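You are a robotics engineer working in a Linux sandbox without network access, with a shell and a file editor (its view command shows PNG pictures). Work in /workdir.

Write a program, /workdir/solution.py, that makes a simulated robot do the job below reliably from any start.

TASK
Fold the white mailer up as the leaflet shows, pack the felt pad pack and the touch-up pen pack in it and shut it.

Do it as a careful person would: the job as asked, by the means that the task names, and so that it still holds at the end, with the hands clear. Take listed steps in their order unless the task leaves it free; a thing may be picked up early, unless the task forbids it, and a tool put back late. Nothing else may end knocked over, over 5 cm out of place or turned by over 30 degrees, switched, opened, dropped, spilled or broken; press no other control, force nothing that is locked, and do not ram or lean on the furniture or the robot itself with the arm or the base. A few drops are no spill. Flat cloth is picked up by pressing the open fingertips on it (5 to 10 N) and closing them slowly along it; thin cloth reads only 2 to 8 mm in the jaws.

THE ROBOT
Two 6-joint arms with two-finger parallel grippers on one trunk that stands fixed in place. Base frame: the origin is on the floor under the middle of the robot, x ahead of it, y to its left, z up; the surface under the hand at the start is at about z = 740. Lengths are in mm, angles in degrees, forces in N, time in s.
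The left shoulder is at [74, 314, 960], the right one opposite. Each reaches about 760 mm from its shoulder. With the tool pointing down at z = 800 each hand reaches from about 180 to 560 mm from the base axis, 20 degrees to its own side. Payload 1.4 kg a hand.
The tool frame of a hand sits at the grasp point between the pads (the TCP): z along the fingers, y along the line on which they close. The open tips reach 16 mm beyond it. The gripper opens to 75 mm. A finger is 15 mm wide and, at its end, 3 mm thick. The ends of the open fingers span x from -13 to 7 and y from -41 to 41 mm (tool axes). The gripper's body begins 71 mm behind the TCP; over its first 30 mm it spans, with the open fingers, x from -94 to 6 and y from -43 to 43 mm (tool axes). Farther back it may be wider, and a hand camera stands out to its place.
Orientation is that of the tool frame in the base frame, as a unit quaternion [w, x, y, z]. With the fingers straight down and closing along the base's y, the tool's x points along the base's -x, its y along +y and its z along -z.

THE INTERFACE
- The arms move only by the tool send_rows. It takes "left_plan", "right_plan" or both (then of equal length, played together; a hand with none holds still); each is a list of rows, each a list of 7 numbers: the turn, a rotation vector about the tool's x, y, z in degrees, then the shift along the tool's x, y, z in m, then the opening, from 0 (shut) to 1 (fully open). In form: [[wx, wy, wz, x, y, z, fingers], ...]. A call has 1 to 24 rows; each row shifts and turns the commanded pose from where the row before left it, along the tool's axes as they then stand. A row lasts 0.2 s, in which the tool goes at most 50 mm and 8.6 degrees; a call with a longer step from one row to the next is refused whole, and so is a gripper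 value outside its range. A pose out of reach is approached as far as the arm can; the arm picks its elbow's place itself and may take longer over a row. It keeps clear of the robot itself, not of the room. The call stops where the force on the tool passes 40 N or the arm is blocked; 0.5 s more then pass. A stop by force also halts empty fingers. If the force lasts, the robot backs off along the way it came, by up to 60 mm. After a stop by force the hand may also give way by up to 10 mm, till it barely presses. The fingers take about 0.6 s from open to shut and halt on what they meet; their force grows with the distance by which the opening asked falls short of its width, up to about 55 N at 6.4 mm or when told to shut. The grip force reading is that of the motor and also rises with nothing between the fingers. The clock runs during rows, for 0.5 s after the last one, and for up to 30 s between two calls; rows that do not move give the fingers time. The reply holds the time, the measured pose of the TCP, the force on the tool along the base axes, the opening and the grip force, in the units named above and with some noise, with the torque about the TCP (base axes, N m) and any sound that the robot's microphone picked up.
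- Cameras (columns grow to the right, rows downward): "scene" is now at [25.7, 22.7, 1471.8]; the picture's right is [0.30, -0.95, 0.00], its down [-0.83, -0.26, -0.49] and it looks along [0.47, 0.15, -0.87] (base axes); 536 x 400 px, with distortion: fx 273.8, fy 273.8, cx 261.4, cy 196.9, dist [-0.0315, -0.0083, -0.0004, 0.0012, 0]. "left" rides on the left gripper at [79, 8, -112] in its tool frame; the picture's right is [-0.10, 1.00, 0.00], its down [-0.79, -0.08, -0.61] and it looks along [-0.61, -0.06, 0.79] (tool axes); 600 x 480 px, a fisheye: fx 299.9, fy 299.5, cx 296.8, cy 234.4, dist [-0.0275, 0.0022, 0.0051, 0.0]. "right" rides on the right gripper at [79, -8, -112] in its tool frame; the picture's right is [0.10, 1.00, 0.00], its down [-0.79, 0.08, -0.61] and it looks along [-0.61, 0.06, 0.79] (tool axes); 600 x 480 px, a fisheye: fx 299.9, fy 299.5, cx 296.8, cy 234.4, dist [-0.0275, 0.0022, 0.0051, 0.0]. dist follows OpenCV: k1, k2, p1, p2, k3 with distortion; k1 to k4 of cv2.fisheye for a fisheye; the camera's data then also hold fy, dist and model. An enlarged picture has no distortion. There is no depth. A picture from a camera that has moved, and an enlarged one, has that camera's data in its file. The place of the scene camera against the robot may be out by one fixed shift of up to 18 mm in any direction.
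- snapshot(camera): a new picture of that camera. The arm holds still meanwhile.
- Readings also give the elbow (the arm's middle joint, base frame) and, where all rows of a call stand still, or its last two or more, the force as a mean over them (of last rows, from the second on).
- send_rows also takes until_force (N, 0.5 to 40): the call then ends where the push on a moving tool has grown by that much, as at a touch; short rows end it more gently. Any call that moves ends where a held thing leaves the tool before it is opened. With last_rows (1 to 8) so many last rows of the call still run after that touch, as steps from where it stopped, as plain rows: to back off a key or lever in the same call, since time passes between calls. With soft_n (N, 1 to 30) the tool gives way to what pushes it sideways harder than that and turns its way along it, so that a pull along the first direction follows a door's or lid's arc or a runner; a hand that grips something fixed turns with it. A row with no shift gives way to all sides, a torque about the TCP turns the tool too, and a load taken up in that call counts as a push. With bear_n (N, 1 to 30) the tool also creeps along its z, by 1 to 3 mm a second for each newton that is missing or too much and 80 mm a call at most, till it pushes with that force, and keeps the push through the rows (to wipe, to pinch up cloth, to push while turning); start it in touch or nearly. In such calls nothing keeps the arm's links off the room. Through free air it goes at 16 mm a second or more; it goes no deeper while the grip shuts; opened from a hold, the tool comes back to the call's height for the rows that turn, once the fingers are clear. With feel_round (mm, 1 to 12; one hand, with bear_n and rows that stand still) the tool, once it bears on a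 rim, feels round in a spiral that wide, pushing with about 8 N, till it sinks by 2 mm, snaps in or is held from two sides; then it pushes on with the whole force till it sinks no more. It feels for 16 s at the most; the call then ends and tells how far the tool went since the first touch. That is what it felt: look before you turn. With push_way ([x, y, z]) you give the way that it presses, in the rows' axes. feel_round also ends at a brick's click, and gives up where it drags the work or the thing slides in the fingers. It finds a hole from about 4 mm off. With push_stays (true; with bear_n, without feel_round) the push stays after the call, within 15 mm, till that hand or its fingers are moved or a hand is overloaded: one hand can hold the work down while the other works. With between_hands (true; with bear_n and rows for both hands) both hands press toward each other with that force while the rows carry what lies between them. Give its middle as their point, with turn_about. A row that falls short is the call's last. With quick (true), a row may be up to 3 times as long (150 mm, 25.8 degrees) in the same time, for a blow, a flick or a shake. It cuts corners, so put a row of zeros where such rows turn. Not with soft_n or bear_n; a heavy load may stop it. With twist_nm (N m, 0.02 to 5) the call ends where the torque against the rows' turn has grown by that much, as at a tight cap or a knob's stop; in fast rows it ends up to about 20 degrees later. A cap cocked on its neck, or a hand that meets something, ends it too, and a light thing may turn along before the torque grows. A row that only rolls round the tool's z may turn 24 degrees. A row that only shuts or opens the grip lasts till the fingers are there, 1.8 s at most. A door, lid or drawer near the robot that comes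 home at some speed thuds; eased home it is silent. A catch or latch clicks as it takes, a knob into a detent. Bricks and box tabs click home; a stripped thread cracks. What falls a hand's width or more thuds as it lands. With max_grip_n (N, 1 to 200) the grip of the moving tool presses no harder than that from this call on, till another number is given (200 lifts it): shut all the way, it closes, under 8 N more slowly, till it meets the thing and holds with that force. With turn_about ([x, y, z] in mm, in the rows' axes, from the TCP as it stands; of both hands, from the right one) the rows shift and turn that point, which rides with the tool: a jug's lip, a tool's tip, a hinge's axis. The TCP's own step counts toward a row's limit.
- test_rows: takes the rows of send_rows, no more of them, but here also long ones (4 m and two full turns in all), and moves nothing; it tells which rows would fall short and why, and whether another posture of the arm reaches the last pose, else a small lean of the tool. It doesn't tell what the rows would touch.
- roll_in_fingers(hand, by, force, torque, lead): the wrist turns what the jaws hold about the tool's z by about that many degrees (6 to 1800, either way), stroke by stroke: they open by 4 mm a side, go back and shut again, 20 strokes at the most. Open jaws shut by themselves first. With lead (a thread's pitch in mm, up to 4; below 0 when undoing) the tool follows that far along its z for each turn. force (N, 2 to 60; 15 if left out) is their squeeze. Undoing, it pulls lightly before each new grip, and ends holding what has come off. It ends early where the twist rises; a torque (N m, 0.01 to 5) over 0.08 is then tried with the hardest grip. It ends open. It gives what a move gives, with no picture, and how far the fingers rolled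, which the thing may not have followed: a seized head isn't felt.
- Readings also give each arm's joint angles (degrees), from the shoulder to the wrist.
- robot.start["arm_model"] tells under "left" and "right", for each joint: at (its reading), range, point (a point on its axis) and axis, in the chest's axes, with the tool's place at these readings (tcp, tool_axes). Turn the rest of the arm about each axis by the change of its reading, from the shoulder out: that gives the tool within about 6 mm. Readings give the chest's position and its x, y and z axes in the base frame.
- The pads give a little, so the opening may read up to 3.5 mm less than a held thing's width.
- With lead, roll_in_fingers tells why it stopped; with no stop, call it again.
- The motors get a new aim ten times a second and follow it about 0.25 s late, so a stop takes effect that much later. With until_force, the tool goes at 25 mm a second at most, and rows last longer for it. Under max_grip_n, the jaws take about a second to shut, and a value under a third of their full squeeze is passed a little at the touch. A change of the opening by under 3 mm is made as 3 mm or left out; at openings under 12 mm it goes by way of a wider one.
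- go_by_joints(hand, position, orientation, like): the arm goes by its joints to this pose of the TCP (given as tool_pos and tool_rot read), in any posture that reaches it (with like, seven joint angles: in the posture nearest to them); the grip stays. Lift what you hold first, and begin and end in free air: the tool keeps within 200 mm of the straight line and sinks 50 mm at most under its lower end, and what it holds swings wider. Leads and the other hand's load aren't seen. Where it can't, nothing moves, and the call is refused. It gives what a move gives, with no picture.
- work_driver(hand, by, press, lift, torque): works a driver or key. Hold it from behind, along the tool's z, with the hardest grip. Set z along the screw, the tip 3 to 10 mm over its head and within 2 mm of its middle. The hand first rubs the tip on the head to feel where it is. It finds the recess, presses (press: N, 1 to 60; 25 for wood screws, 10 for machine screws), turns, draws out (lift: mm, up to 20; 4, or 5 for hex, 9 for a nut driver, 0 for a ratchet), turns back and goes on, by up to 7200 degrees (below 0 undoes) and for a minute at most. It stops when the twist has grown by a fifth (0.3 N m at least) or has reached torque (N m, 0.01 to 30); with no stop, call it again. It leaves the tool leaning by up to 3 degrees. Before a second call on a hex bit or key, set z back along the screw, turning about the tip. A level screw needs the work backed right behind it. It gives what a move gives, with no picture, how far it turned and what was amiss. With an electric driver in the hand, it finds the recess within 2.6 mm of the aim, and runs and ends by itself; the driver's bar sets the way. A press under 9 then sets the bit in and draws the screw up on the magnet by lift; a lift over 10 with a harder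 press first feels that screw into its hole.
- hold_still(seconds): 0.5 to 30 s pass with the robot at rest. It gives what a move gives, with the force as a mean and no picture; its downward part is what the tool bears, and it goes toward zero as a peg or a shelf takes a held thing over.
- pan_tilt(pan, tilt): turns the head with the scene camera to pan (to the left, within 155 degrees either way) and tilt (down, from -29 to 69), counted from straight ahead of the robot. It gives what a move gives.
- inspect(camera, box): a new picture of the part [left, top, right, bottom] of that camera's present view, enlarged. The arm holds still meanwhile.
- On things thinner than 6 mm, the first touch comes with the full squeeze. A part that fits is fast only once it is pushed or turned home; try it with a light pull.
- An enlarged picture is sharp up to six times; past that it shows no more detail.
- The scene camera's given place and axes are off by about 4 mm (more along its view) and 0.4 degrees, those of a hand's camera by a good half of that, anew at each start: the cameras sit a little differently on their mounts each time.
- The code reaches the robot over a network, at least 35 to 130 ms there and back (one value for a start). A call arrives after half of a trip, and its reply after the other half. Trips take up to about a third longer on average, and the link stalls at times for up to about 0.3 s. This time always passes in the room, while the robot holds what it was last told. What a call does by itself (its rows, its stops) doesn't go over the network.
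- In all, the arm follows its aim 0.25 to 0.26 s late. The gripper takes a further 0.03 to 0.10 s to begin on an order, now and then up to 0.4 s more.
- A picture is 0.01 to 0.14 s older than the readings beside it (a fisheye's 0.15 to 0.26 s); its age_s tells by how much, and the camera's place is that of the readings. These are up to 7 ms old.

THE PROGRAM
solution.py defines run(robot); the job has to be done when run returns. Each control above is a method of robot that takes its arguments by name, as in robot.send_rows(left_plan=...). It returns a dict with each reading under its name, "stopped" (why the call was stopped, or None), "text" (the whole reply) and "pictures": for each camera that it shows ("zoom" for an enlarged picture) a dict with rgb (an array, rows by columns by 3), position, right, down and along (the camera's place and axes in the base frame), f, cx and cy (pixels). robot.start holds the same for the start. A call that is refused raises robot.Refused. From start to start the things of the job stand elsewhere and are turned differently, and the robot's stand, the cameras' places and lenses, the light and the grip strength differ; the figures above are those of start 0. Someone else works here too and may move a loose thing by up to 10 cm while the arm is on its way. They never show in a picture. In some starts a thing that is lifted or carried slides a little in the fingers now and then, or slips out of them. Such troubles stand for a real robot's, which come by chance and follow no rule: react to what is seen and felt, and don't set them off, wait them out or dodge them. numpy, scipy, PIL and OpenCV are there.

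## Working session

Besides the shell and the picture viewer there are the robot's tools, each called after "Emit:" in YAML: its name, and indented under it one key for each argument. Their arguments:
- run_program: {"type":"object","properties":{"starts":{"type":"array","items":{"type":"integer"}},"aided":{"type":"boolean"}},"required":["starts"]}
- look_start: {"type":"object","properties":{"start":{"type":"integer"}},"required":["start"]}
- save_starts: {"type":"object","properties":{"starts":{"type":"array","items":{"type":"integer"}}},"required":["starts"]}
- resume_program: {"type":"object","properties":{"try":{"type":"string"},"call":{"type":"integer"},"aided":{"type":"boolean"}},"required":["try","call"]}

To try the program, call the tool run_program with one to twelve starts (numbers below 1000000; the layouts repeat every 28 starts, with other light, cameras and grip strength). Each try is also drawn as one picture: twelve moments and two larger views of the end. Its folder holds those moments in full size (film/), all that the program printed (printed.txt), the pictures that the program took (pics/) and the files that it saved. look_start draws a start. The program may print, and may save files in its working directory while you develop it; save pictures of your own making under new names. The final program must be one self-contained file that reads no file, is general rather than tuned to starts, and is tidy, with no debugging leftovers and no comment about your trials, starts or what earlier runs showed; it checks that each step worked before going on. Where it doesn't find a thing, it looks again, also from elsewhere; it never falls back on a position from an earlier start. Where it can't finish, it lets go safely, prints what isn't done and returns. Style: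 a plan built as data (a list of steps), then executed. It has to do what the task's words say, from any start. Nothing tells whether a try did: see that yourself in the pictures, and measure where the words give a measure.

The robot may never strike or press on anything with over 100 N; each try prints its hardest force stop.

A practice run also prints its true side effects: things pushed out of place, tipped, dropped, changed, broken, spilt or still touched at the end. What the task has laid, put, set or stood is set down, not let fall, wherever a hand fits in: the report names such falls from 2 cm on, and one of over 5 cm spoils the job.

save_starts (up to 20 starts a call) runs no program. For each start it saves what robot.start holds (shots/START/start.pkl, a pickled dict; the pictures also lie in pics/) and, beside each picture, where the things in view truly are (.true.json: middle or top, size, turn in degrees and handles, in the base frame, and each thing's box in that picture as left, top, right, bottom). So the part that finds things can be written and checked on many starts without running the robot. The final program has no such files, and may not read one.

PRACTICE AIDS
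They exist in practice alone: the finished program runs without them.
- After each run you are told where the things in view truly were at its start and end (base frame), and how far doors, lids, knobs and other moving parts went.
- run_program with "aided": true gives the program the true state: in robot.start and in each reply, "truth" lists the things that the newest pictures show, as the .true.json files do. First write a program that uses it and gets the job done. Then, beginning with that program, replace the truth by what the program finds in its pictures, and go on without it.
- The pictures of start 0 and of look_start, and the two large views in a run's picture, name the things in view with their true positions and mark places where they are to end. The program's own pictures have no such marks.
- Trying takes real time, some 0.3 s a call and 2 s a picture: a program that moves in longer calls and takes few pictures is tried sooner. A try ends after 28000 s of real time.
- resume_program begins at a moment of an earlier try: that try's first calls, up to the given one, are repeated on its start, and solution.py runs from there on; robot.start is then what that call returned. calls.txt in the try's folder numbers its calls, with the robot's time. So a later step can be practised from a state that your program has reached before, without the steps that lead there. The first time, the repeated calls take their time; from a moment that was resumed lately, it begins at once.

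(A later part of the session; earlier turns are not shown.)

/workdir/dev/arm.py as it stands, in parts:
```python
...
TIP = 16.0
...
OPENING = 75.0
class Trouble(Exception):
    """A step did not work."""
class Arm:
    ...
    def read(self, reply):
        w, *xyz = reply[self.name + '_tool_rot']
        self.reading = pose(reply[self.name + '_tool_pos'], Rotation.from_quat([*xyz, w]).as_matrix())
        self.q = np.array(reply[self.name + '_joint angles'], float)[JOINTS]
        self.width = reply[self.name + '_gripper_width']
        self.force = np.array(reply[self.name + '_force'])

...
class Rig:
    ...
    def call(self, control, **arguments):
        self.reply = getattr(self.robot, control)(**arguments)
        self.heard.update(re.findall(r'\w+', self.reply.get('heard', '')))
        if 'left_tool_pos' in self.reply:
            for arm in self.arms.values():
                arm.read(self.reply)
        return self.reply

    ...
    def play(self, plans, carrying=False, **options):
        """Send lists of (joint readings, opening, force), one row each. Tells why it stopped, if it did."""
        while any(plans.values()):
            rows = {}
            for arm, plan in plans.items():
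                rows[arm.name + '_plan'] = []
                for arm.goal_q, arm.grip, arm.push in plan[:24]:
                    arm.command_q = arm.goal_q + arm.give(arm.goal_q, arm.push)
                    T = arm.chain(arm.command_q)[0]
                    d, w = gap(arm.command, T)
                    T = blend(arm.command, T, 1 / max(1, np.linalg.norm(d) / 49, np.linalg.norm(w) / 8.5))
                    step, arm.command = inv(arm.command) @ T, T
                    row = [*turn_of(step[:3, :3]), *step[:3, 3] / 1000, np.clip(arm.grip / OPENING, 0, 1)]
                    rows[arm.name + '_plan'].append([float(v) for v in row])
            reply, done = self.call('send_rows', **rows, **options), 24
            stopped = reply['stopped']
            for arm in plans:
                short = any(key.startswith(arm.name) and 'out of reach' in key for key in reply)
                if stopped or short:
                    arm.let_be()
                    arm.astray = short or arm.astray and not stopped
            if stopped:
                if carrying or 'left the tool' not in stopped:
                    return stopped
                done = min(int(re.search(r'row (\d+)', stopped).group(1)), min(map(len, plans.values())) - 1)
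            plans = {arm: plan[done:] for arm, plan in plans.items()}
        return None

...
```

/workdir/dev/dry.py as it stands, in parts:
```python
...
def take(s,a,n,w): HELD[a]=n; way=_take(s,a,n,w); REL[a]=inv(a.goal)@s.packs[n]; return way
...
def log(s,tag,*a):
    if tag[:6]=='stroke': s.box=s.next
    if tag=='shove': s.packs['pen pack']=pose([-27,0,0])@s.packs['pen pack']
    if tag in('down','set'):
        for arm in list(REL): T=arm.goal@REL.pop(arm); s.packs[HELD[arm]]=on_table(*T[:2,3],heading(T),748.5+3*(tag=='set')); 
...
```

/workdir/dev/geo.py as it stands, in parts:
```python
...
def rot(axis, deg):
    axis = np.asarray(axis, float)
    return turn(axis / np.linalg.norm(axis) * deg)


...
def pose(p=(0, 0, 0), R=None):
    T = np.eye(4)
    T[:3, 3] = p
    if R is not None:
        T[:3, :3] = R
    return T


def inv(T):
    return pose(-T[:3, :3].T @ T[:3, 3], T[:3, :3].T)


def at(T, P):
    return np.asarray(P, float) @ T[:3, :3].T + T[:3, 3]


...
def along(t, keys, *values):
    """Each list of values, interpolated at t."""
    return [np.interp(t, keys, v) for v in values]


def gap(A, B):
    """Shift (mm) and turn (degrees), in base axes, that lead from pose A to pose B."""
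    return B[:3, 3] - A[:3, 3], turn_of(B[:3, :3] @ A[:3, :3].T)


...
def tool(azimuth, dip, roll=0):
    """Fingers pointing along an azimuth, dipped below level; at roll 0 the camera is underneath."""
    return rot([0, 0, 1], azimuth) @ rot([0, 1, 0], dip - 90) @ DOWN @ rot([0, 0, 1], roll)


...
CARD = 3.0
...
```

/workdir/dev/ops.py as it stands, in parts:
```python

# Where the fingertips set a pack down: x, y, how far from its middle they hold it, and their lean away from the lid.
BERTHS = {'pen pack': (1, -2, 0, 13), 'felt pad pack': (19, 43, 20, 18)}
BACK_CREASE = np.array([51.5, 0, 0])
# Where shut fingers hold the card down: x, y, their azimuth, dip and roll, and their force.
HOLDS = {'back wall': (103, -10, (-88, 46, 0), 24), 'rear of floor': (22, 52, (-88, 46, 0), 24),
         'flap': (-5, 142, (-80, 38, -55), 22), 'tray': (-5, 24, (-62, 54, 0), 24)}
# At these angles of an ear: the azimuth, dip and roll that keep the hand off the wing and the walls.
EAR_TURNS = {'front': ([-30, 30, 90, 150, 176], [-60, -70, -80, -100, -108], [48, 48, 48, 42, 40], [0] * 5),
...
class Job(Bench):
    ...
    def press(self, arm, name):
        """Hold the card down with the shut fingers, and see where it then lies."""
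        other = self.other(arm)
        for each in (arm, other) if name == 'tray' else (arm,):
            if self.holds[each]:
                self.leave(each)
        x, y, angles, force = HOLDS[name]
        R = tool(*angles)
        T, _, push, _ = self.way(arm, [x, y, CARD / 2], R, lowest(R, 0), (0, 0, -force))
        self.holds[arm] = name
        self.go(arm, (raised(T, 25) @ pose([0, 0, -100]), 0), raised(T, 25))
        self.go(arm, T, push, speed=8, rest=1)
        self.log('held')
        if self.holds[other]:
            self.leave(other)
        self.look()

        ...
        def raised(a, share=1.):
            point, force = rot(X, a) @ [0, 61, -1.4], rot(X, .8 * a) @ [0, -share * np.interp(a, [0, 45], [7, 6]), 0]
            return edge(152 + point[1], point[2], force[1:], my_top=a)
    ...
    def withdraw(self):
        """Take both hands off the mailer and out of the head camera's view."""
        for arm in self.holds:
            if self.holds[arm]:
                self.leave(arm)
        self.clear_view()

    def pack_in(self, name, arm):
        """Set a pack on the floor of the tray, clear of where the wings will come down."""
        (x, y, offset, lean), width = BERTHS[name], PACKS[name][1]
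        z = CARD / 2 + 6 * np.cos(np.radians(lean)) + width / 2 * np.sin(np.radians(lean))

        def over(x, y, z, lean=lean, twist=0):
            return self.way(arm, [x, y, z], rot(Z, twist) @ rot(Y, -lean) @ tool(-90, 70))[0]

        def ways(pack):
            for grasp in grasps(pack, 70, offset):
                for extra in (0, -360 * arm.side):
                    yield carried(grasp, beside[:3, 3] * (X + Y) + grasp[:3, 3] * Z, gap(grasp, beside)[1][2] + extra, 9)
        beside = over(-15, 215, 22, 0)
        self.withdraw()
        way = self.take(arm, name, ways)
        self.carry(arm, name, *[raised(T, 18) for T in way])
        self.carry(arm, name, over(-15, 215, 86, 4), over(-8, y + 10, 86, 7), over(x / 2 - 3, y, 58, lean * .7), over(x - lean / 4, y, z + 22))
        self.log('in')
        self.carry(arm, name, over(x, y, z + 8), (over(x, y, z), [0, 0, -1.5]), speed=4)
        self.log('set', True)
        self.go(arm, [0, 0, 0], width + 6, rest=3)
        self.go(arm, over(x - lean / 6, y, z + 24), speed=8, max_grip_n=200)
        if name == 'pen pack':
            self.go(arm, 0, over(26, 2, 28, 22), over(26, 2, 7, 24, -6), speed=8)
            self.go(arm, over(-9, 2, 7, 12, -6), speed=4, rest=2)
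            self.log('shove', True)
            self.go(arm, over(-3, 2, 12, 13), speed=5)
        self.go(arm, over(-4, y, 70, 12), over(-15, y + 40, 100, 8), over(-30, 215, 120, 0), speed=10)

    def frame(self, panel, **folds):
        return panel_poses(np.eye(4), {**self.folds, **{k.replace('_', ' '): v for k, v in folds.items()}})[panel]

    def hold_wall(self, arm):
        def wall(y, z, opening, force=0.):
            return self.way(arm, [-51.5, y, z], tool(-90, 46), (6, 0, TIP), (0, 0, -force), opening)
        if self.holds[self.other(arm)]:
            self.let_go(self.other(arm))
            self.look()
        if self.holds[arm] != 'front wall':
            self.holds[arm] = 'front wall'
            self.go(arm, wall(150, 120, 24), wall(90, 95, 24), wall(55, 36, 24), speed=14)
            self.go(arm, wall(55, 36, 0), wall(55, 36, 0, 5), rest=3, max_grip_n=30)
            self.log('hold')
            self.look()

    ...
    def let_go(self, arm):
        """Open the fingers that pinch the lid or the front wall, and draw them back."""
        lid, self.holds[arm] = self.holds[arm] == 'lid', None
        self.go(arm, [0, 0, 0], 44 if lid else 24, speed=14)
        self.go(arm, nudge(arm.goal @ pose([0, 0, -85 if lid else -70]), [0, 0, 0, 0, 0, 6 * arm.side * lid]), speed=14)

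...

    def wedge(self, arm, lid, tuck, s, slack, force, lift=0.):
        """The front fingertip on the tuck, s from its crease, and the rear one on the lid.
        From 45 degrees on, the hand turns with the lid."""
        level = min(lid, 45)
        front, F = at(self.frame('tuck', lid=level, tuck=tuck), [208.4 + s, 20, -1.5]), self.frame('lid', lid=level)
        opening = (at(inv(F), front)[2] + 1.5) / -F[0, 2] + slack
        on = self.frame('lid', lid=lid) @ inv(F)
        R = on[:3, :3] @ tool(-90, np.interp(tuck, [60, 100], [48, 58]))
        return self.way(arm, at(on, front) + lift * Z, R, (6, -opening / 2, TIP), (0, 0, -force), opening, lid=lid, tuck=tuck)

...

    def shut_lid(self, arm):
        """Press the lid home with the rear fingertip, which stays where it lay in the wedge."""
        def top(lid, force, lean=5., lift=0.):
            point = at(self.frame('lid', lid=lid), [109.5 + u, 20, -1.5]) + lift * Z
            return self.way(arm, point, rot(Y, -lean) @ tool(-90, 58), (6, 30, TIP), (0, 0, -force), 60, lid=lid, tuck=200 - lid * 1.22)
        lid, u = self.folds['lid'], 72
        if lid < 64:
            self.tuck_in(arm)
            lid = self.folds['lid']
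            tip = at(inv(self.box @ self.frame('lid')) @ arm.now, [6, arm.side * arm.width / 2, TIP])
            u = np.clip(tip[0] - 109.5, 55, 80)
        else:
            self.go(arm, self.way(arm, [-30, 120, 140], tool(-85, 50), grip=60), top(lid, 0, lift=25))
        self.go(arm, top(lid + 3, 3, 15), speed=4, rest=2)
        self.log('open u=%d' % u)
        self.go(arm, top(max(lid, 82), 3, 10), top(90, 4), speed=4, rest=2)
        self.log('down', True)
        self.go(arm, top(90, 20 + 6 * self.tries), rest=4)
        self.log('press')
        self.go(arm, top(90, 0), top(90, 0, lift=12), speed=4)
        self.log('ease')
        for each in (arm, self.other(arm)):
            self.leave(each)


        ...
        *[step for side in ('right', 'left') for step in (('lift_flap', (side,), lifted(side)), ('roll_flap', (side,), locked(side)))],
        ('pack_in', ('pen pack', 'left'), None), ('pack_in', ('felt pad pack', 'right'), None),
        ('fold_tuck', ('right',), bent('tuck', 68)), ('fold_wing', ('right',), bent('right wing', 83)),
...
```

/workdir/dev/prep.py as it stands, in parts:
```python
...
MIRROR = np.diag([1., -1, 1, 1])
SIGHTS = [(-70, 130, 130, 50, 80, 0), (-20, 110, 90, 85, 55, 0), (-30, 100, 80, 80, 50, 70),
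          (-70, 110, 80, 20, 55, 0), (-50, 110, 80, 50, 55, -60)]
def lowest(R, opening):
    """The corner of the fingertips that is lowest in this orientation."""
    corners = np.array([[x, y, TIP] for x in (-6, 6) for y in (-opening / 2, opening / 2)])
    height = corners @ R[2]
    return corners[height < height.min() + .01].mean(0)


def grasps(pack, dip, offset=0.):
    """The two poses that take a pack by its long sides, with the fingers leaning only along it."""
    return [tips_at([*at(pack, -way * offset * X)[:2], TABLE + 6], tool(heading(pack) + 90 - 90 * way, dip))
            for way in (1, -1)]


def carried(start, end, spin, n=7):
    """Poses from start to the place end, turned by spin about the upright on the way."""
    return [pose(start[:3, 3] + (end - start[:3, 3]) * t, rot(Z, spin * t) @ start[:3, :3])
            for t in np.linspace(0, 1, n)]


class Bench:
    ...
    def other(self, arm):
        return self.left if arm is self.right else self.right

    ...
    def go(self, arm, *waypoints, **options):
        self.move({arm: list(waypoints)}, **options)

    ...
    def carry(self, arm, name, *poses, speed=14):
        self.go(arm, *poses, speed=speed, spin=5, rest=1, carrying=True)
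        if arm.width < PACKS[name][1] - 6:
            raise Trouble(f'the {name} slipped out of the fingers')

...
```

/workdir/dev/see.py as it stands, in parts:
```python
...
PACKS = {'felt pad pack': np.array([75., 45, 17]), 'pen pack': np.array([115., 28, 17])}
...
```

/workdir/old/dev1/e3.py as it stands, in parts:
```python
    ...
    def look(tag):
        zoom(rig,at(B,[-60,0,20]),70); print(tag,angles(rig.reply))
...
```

```bash
cd /workdir/dev; for s in 1 2 3; do sed -n '/== 26.*try 0/,/== 26.*try 1/p' ../runs/081_start$s/log.txt | grep -v '  look\|left the tool'| cut -c1-100; done; sed -n '/== 6/,$p' ../runs/081_start4/log.txt | cut -c1-110 | head -48
```

```text
== 26 shut_lid ('left',) call 695 try 0
  698 wedge: back=89 lid=2 tuck=113 | l[ 33  16 146]w39
  701 lid 22: back=91 lid=11 tuck=125 | l[ 17  15 131]w34
  703 lid 37: lid=26 tuck=128 | l[  2  15 116]w35
  705 lid 52: lfe=90 lid=50 tuck=122 | l[-18  14  97]w35
  707 lid 74: lid=74 tuck=120 @435,-3,741 | l[-31  15  68]w35
  709 open u=65: front=88 lid=67 tuck=103 @425,-4,741 y9 | l[-35  13  69]w60
  711 down: front=86 lid=82 tuck=96 | l[-35  12  62]w60
  712 press: back=90 lid=83 tuck=95 | l[-37  15  57]w60
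  713 ease: front=88 lid=77 tuck=99 @417,-4,741 y10 | l[-41  13  69]w60
== 26 shut_lid ('left',) call 720 try 1
== 26 shut_lid ('left',) call 562 try 0
  565 wedge: back=90 lid=2 tuck=113 | l[ 33  17 145]w39
  568 lid 22: back=91 lw=96 lid=6 tuck=126 @451,55,741 y5 | l[ 17  18 132]w36
  570 lid 32: lid=14 tuck=132 @440,54,741 y6 | l[  6  18 122]w35
  572 lid 40: tuck=137 @424,52,741 y7 | l[  1  17 116]w35
  574 lid 40: lid=8 tuck=142 @396,49,741 y9 | l[ -4  19 112]w35
  576 lid 33: lid=2 @362,47,743 y11 t1 | l[ -5  21 117]w35
  578 lid 28: back=90 tuck=141 @337,48,746 y13 t5 | l[  0  23 123]w35
  580 lid 25: lfe=90 @315,52,749 y15 | l[  5  23 127]w35
  582 lid 25: @295,55,748 y17 | l[  6  23 126]w35
  584 open u=64: lid=3 tuck=84 @292,55,743 y19 t2 | l[ 20  21 116]w60
  587 down: lid=35 tuck=87 @269,47,754 y9 t14 | l[-5  8 76]w61
    588 {'left hand out of reach, approached as far as the arm can': "row 4 (row 4: the arm would me
  588 press: lid=41 @270,48,758 t18 | l[-4 11 70]w61
    589 {'left hand out of reach, approached as far as the arm can': "row 1 (row 1: the arm would me
  589 ease:  | l[-4 11 70]w61
    593 {'left hand out of reach, approached as far as the arm can': "row 5 (row 5: the arm would me
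== 26 shut_lid ('left',) call 598 try 1
== 26 shut_lid ('left',) call 684 try 0
  687 wedge: back=90 lid=3 tuck=111 | l[ 30  16 146]w39
  690 lid 22: back=91 lid=11 tuck=122 @441,26,741 y5 | l[ 15  17 133]w36
  693 lid 36: lid=20 rfe=89 tuck=131 @427,25,741 | l[ -4  16 118]w35
  695 lid 46: lid=28 tuck=136 @413,24,741 y6 | l[ -9  16 108]w35
  697 lid 53: lid=36 @397,22,741 y7 | l[-18  16 101]w35
  700 lid 62: lid=51 @381,20,741 y8 | l[-26  15  89]w35
  702 lid 76: lid=72 tuck=132 @368,24,741 y9 | l[-34  18  68]w35
  704 open u=57: front=89 lid=67 rfe=90 tuck=105 @358,25,741 y11 | l[-32  15  70]w60
  706 down: front=88 lid=82 tuck=100 | l[-32  14  62]w59
  707 press: lid=83 tuck=99 | l[-35  20  55]w60
  708 ease: front=89 lid=77 @354,25,741 y12 | l[-36  16  69]w60
== 26 shut_lid ('left',) call 715 try 1
== 6 raise_front ('right',) call 243 try 0
  sight right True [-0.6 -1.5 -0.4] [-0.1  0.   0. ]
  248 held:  | l[ 97 -12  -3]w0
  look [436.8  20.6] 1.6 
  253 V: back=23 front=6 @454,31,763 y3 t24 | r[-50 -46  75]w75
  255 off: back=3 @449,31,744 t3 | r[-77 -37  33]w75
  256 in:  | r[-81 -50  21]w56
  259 pinch: back=52 lid=2 @471,32,785 t54 | r[-25 -49 120]w2
  261 V: back=81 @494,33,793 t82 | r[ 42 -48 143]w2
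  268 up: back=37 front=103 @454,31,742 y2 t0 | r[-35 -48  39]w2
  270 held: @454,31,741 | l[17 50 -1]w0
  look [443.   19.2] 2.2 front=103 back=37
  look [443.   19.2] 2.2 front=59 back=37
== 7 push_front ('right', 'rear of floor', 152) call 276 try 0
  280 front: front=140 lfe=-12 rfe=-12 @455,31,741 | r[  8 -57  33]w40
  281 front: front=142 lfe=-16 rfe=-16 y3 | r[  9 -56  32]w40
  look [443.5  18.9] 2.2 front=85 back=37 lfe=-5 rfe=-5
== 8 push_back ('flap', 158) call 286 try 0
  288 held: front=85 lfe=-5 rfe=-5 @455,30,741 y2 | r[   1 -145   -2]w0
  look [443.6  18.6] 2.3 front=85 back=37 lfe=-5 rfe=-5
  294 under:  | l[162  97  18]w0
  297 back: back=86 lw=4 @416,28,742 y16 | l[11 68 22]w0
  299 back: back=84 @412,27,742 y18 | l[ 4 72 14]w0
  look [400.8  15.4] 18.0 front=84 back=43 lid=2 lfe=-5 rfe=-5
== 8 push_back ('flap', 158) call 304 try 1
  306 under: back=43 | l[160  99  32]w0
  309 back: back=139 lbe=-5 rbe=-5 @411,27,741 | l[15 64 38]w0
  311 back: back=145 lbe=-21 rbe=-21 | l[10 65 33]w0
  look [399.5  15.4] 18.1 front=84 back=86 lid=2 lfe=-5 lbe=-5 rfe=-5 rbe=-9
== 11 fold_ear ('left', 'front') call 316 try 0
  321 held: back=86 front=84 lbe=-9 rbe=-9 | r[ -9 -25  -2]w0
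  look [399.4  15.5] 18.2 front=84 back=86 lfe=-5 lbe=-9 rfe=-5 rbe=-9
  324 drawn: back=83 @432,38,741 y19 | r[ -9 -22  -2]w0
  look [420.6  26.2] 19.2 front=84 back=83 lfe=-5 lbe=-9 rfe=-5 rbe=-9
    326 {'left hand out of reach, approached as far as the arm can': "row 4 (row 4: the arm would meet the rob
    327 {'left hand out of reach, approached as far as the arm can': "row 1 (row 1: the arm would meet the rob
  327 at:  | l[-112  201   82]w0
    328 {'left hand out of reach, approached as far as the arm can': "row 1 (row 1: the arm would meet the rob
    329 {'left hand out of reach, approached as far as the arm can': "row 1 (row 1: the arm would meet the rob
  330 ear:  | l[-111  200   81]w0
    332 {'left hand out of reach, approached as far as the arm can': "row 1 (row 1: the arm would meet the rob
    333 {'left hand out of reach, approached as far as the arm can': "row 1 (row 1: the arm would meet the rob
  333 off:  | l[-111  200   81]w0
  look [420.6  26.2] 19.2 front=84 back=83 lfe=-5 lbe=-9 rfe=-5 rbe=-9
== 11 fold_ear ('left', 'front') call 338 try 1
    339 {'left hand out of reach, approached as far as the arm can': "row 5 (row 5: the arm would meet the rob
    340 {'left hand out of reach, approached as far as the arm can': "row 1 (row 1: the arm would meet the rob
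  340 at:  | l[-110  199   81]w0
```

```bash
cd /workdir/dev; python - <<'E'
s=open('ops.py').read()
a=s.index("# Where the fingertips set a pack"); b=s.index("# At these angles of an ear")
s=s[:a]+"""# Where the fingertips set a pack down: x, y, how far from its middle they hold it, and their lean away from the lid.
BERTHS = {'felt pad pack': (17, 43, 20, 16), 'pen pack': (-12, 20, 24, 5)}
BACK_CREASE = np.array([51.5, 0, 0])
# Where the fingertips hold the card down: x, y, their azimuth, dip and roll, and their opening.
HOLDS = {'back wall': (103, -10, (-88, 46, 0), 0), 'rear of floor': (22, 52, (-88, 46, 0), 0),
         'flap': (0, 165, (-90, 46, 0), 70), 'tray': (-5, 24, (-62, 54, 0), 0)}
"""+s[b:]
s=s.replace("""        x, y, angles, force = HOLDS[name]
        R = tool(*angles)
        T, _, push, _ = self.way(arm, [x, y, CARD / 2], R, lowest(R, 0), (0, 0, -force))
        self.holds[arm] = name
        self.go(arm, (raised(T, 25) @ pose([0, 0, -100]), 0), raised(T, 25))""","""        x, y, angles, opening = HOLDS[name]
        R = tool(*angles)
        T, _, push, _ = self.way(arm, [x, y, CARD / 2], R, lowest(R, opening), (0, 0, -24))
        self.holds[arm] = name
        self.go(arm, (raised(T, 25) @ pose([0, 0, -100]), opening), raised(T, 25))""")
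a=s.index("    def pack_in("); b=s.index("    def frame(")
s=s[:a]+'''    def pack_in(self, name, arm):
        """Set a pack on the floor of the tray, clear of where the wings and the tuck will come down."""
        (x, y, offset, lean), width = BERTHS[name], PACKS[name][1]
        z = CARD / 2 + GRASP_HEIGHT * np.cos(np.radians(lean)) + width / 2 * np.sin(np.radians(lean))

        def over(x, y, z, lean=lean):
            return self.way(arm, [x, y, z], rot(Y, -lean) @ tool(-90, 70))[0]

        def ways(pack):
            for grasp in grasps(pack, 70, offset):
                for extra in (0, -360 * arm.side):
                    yield carried(grasp, beside[:3, 3] * (X + Y) + grasp[:3, 3] * Z, gap(grasp, beside)[1][2] + extra, 9)
        beside = over(-15, 215, 22, 0)
        self.withdraw()
        way = self.take(arm, name, ways)
        self.carry(arm, name, *[raised(T, 18) for T in way])
        self.carry(arm, name, over(-15, 215, 86, 4), over(-12, y + 10, 86, 6), over(x / 2 - 8, y, 58, lean / 2 + 3), over(x - 3, y, z + 22))
        self.log('in')
        self.carry(arm, name, over(x - 2, y, z + 10), (over(x, y, z), [0, 0, -1.5]), speed=4)
        self.log('set', True)
        self.go(arm, [0, 0, 0], width + 5, rest=3)
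        self.go(arm, over(x - lean / 6, y, z + 24), speed=8, max_grip_n=200)
        if name == 'felt pad pack':
            self.go(arm, 0, over(-16, y - offset, 32, 8), over(-16, y - offset, 9, 8), speed=8)
            self.go(arm, over(3, y - offset, 9, 14), speed=4, rest=2)
            self.log('shove', True)
            self.go(arm, over(-4, y - offset, 14, 12), speed=5)
        self.go(arm, over(-12, y, 70, 8), over(-15, y + 40, 100, 6), over(-30, 215, 120, 0), speed=10)

'''+s[b:]
s=s.replace("('pack_in', ('pen pack', 'left'), None), ('pack_in', ('felt pad pack', 'right'), None),","('pack_in', ('felt pad pack', 'right'), None), ('pack_in', ('pen pack', 'left'), None),")
s=s.replace("[-51.5, y, z], tool(-90, 46), (6, 0, TIP)","[-51.5, y, z], tool(-90, 31), (6, 0, TIP)").replace("wall(90, 95, 24), wall(55, 36, 24), speed=14)","wall(90, 85, 24), wall(52, 46, 24), speed=14)").replace("wall(55, 36, 0), wall(55, 36, 0, 5), rest=3, max_grip_n=30)","wall(52, 46, 0), wall(52, 46, 0, 3), rest=3, max_grip_n=40)")
a=s.index("    def wedge("); b=s.index("    def shut_lid(")
s=s[:a]+'''    def wedge(self, arm, lid, tuck, slack, force, lift=0.):
        """The front fingertip on the tuck, and the rear finger behind the corner between tuck and lid."""
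        s, lean = along(lid, [0, 17, 30, 70], [40, 40, 38, 22], [6, 22, 25, 25])
        F = self.frame('lid', lid=lid)
        front, R = at(self.frame('tuck', lid=lid, tuck=tuck), [208.4 + s, 20, -1.5]), rot(Y, -lean)
        to_corner = (at(F, [209.9, 20, -1.5]) - front) @ R[:, 0]
        to_lid = (at(inv(F), front)[2] + 1.5) / -(F[:3, 2] @ R[:, 0])
        opening = min(max(to_corner, to_lid) + slack, OPENING)
        return self.way(arm, front + lift * R[:, 2], R @ tool(-90, np.interp(tuck, [60, 100], [48, 56])), (6, -opening / 2, TIP),
                        (0, 0, -force), opening, lid=lid, tuck=tuck)

    def tuck_in(self, arm):
        """Bring the lid down with its corner wedged between the fingers, which keeps the tuck bent till it is inside."""
        holder = self.other(arm)
        if self.folds['lid'] < 15:
            self.hold_wall(holder)
        lid, tuck = self.folds['lid'], self.folds['tuck']
        self.go(arm, self.way(arm, [-10, 140, 175], tool(-80, 42)), self.way(arm, [25 - lid, 110, 190], tool(-90, 42), grip=52))
        self.go(arm, self.wedge(arm, lid, tuck - 10, 12, 0, 14), rest=1)
        self.go(arm, *[self.wedge(arm, lid, a, *along(a, [85, 115], [12, 2], [1, 2])) for a in np.linspace(tuck - 10, 115, 5)], speed=5, rest=1)
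        self.log('wedge')
        aim = lid
        for _ in range(7):
            aims = np.linspace(aim, min(aim + 22, 73), 4)[1:]
            self.go(arm, *[self.wedge(arm, a, 115, 1, 2.5) for a in aims], speed=6, rest=1)
            self.log('lid %d' % aims[-1])
            if self.holds[holder] and aims[-1] > 15:
                self.let_go(holder)
            self.look()
            lid = self.folds['lid']
            aim = min(aims[-1], lid + 4)
            if lid > 62:
                return
            if np.linalg.norm(gap(self.box, self.place)[0]) > 60:
                break
        raise Trouble('the lid does not follow the fingers')

'''+s[b:]
s=s.replace("""        self.log('open u=%d' % u)
""","""        self.log('open u=%d' % u)
        self.look()
        tip = at(inv(self.box @ self.frame('lid')) @ arm.now, [6, arm.side * arm.width / 2, TIP])
        u = np.clip(tip[0] - 109.5, 50, 85)
""")
open('ops.py','w').write(s)
s=open('prep.py').read()
s=s.replace("TABLE + 6], tool(heading","TABLE + GRASP_HEIGHT], tool(heading").replace("SIGHTS = [","GRASP_HEIGHT = 8\nSIGHTS = [")
open('prep.py','w').write(s)
s=open('arm.py').read()
s=s.replace("""                short = any(key.startswith(arm.name) and 'out of reach' in key for key in reply)
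""","""                short = next((reply[key] for key in reply if key.startswith(arm.name + ' hand out of reach')), None)
""").replace("arm.astray = short or arm.astray and not stopped","arm.astray = not reply['stopped']\n                if short and np.linalg.norm(gap(arm.reading, aims[arm])[0]) > 20:\n                    stopped = short")
s=s.replace("            reply, done = self.call('send_rows', **rows, **options), 24\n","            aims = {arm: arm.command for arm in plans}\n            reply, done = self.call('send_rows', **rows, **options), 24\n")
open('arm.py','w').write(s)
s=open('dry.py').read()
s=s.replace("if tag=='shove': s.packs['pen pack']=pose([-27,0,0])@s.packs['pen pack']","if tag=='shove': s.packs['felt pad pack']=pose([7,0,0])@s.packs['felt pad pack']")
open('dry.py','w').write(s)
E
python dry.py 8 10 440 80 0 l:6 b:1 | grep -v "tip./.*wing:-3"; python dry.py 16 16 440 80 0 l:6 b:1;  python dry.py 21 22 440 50 0 l:5; python dry.py 25 26 440 50 0 l:5 b:1 | grep -v "o37[0-9]"
```

```text
8 push_back ('flap', 158) row 366
   o175 rows 436-464: Lfinger-/left wing:-7@443 Ltip+/back:-3@462 
   o178 rows 465-467: Ltip+/back:-3@465 Lfinger+/left wing:4@465 
   o181 rows 468-486: Lfinger+/left wing:2@477 
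9 spread_wing ('left',) row 506
10 spread_wing ('right',) row 550
   o189 rows 584-593: Lm5/tuck:5@587 Lcarriage-/front:5@587 
   o191 rows 594-602: Lm5/tuck:5@594 Lcarriage-/front:5@594 
   o196 rows 629-630: Lm5/tuck:5@629 Lcarriage-/front:5@629 
   o196 rows 631-637: Lm5/tuck:5@631 Lcarriage-/front:5@631 
16 push_back ('flap', 100) row 1104
   o170 rows 1105-1115: Lm5/tuck:5@1105 Lcarriage-/front:5@1105 
   o170 rows 1116-1125: Lm5/tuck:5@1116 Lcarriage-/front:5@1116 
   o170 rows 1126-1131: Lm5/tuck:5@1126 Lcarriage-/front:5@1126 
   o175 rows 1174-1189: Lfinger-/left wing:1@1181 
   o181 rows 1190-1199: Lfinger-/left wing:2@1193 
21 pack_in ('felt pad pack', 'right') row 1679
   o307 rows 1806-1815: Rfinger+/front:-10@1815 
   o308 rows 1816-1822: Rfinger+/front:-7@1816 
   o310 rows 1823-1824: Rfinger+/front:-1@1824 
   o311 rows 1825-1851: Rfinger+/front:2@1825 
22 pack_in ('pen pack', 'left') row 1851
   o302 rows 1962-1969: Lpack/fel:-1@1968 Lm5/tuck:-1@1968 
   o304 rows 1970-1975: Ltip+/fel:-1@1972 Lm5/tuck:-1@1970 Lfinger-/front:3@1972 
   o305 rows 1976-1979: Lm5/tuck:-0@1976 Ltip+/fel:2@1976 Lfinger-/front:5@1976 
25 fold_wing ('left',) row 2169
26 shut_lid ('left',) row 2262
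   o431 rows 2263-2269: Rtip+/front:-4@2263 
   o431 rows 2270-2276: Rtip+/front:-4@2270 
   o431 rows 2277-2288: Rtip+/front:-4@2277 
   o431 rows 2289-2298: Rtip+/front:-4@2289 
   o431 rows 2299-2300: Rtip+/front:-4@2299 
```

```bash
cd /workdir; wc -l dev/*.py; ls runs | tail -8
```

```text
    82 dev/aided.py
   256 dev/arm.py
    99 dev/body.py
    17 dev/dbg.py
    89 dev/dry.py
     8 dev/exp.py
    60 dev/flat.py
   204 dev/geo.py
     2 dev/lib.py
     8 dev/mk.py
    12 dev/mont.py
   478 dev/ops.py
    38 dev/opt.py
    11 dev/pics.py
   271 dev/prep.py
   136 dev/push.py
    44 dev/scan.py
   169 dev/see.py
    11 dev/t.py
    27 dev/util.py
  2022 total
077_start10
078_start10
079_start10
080_start10
081_start1
081_start2
081_start3
081_start4
```

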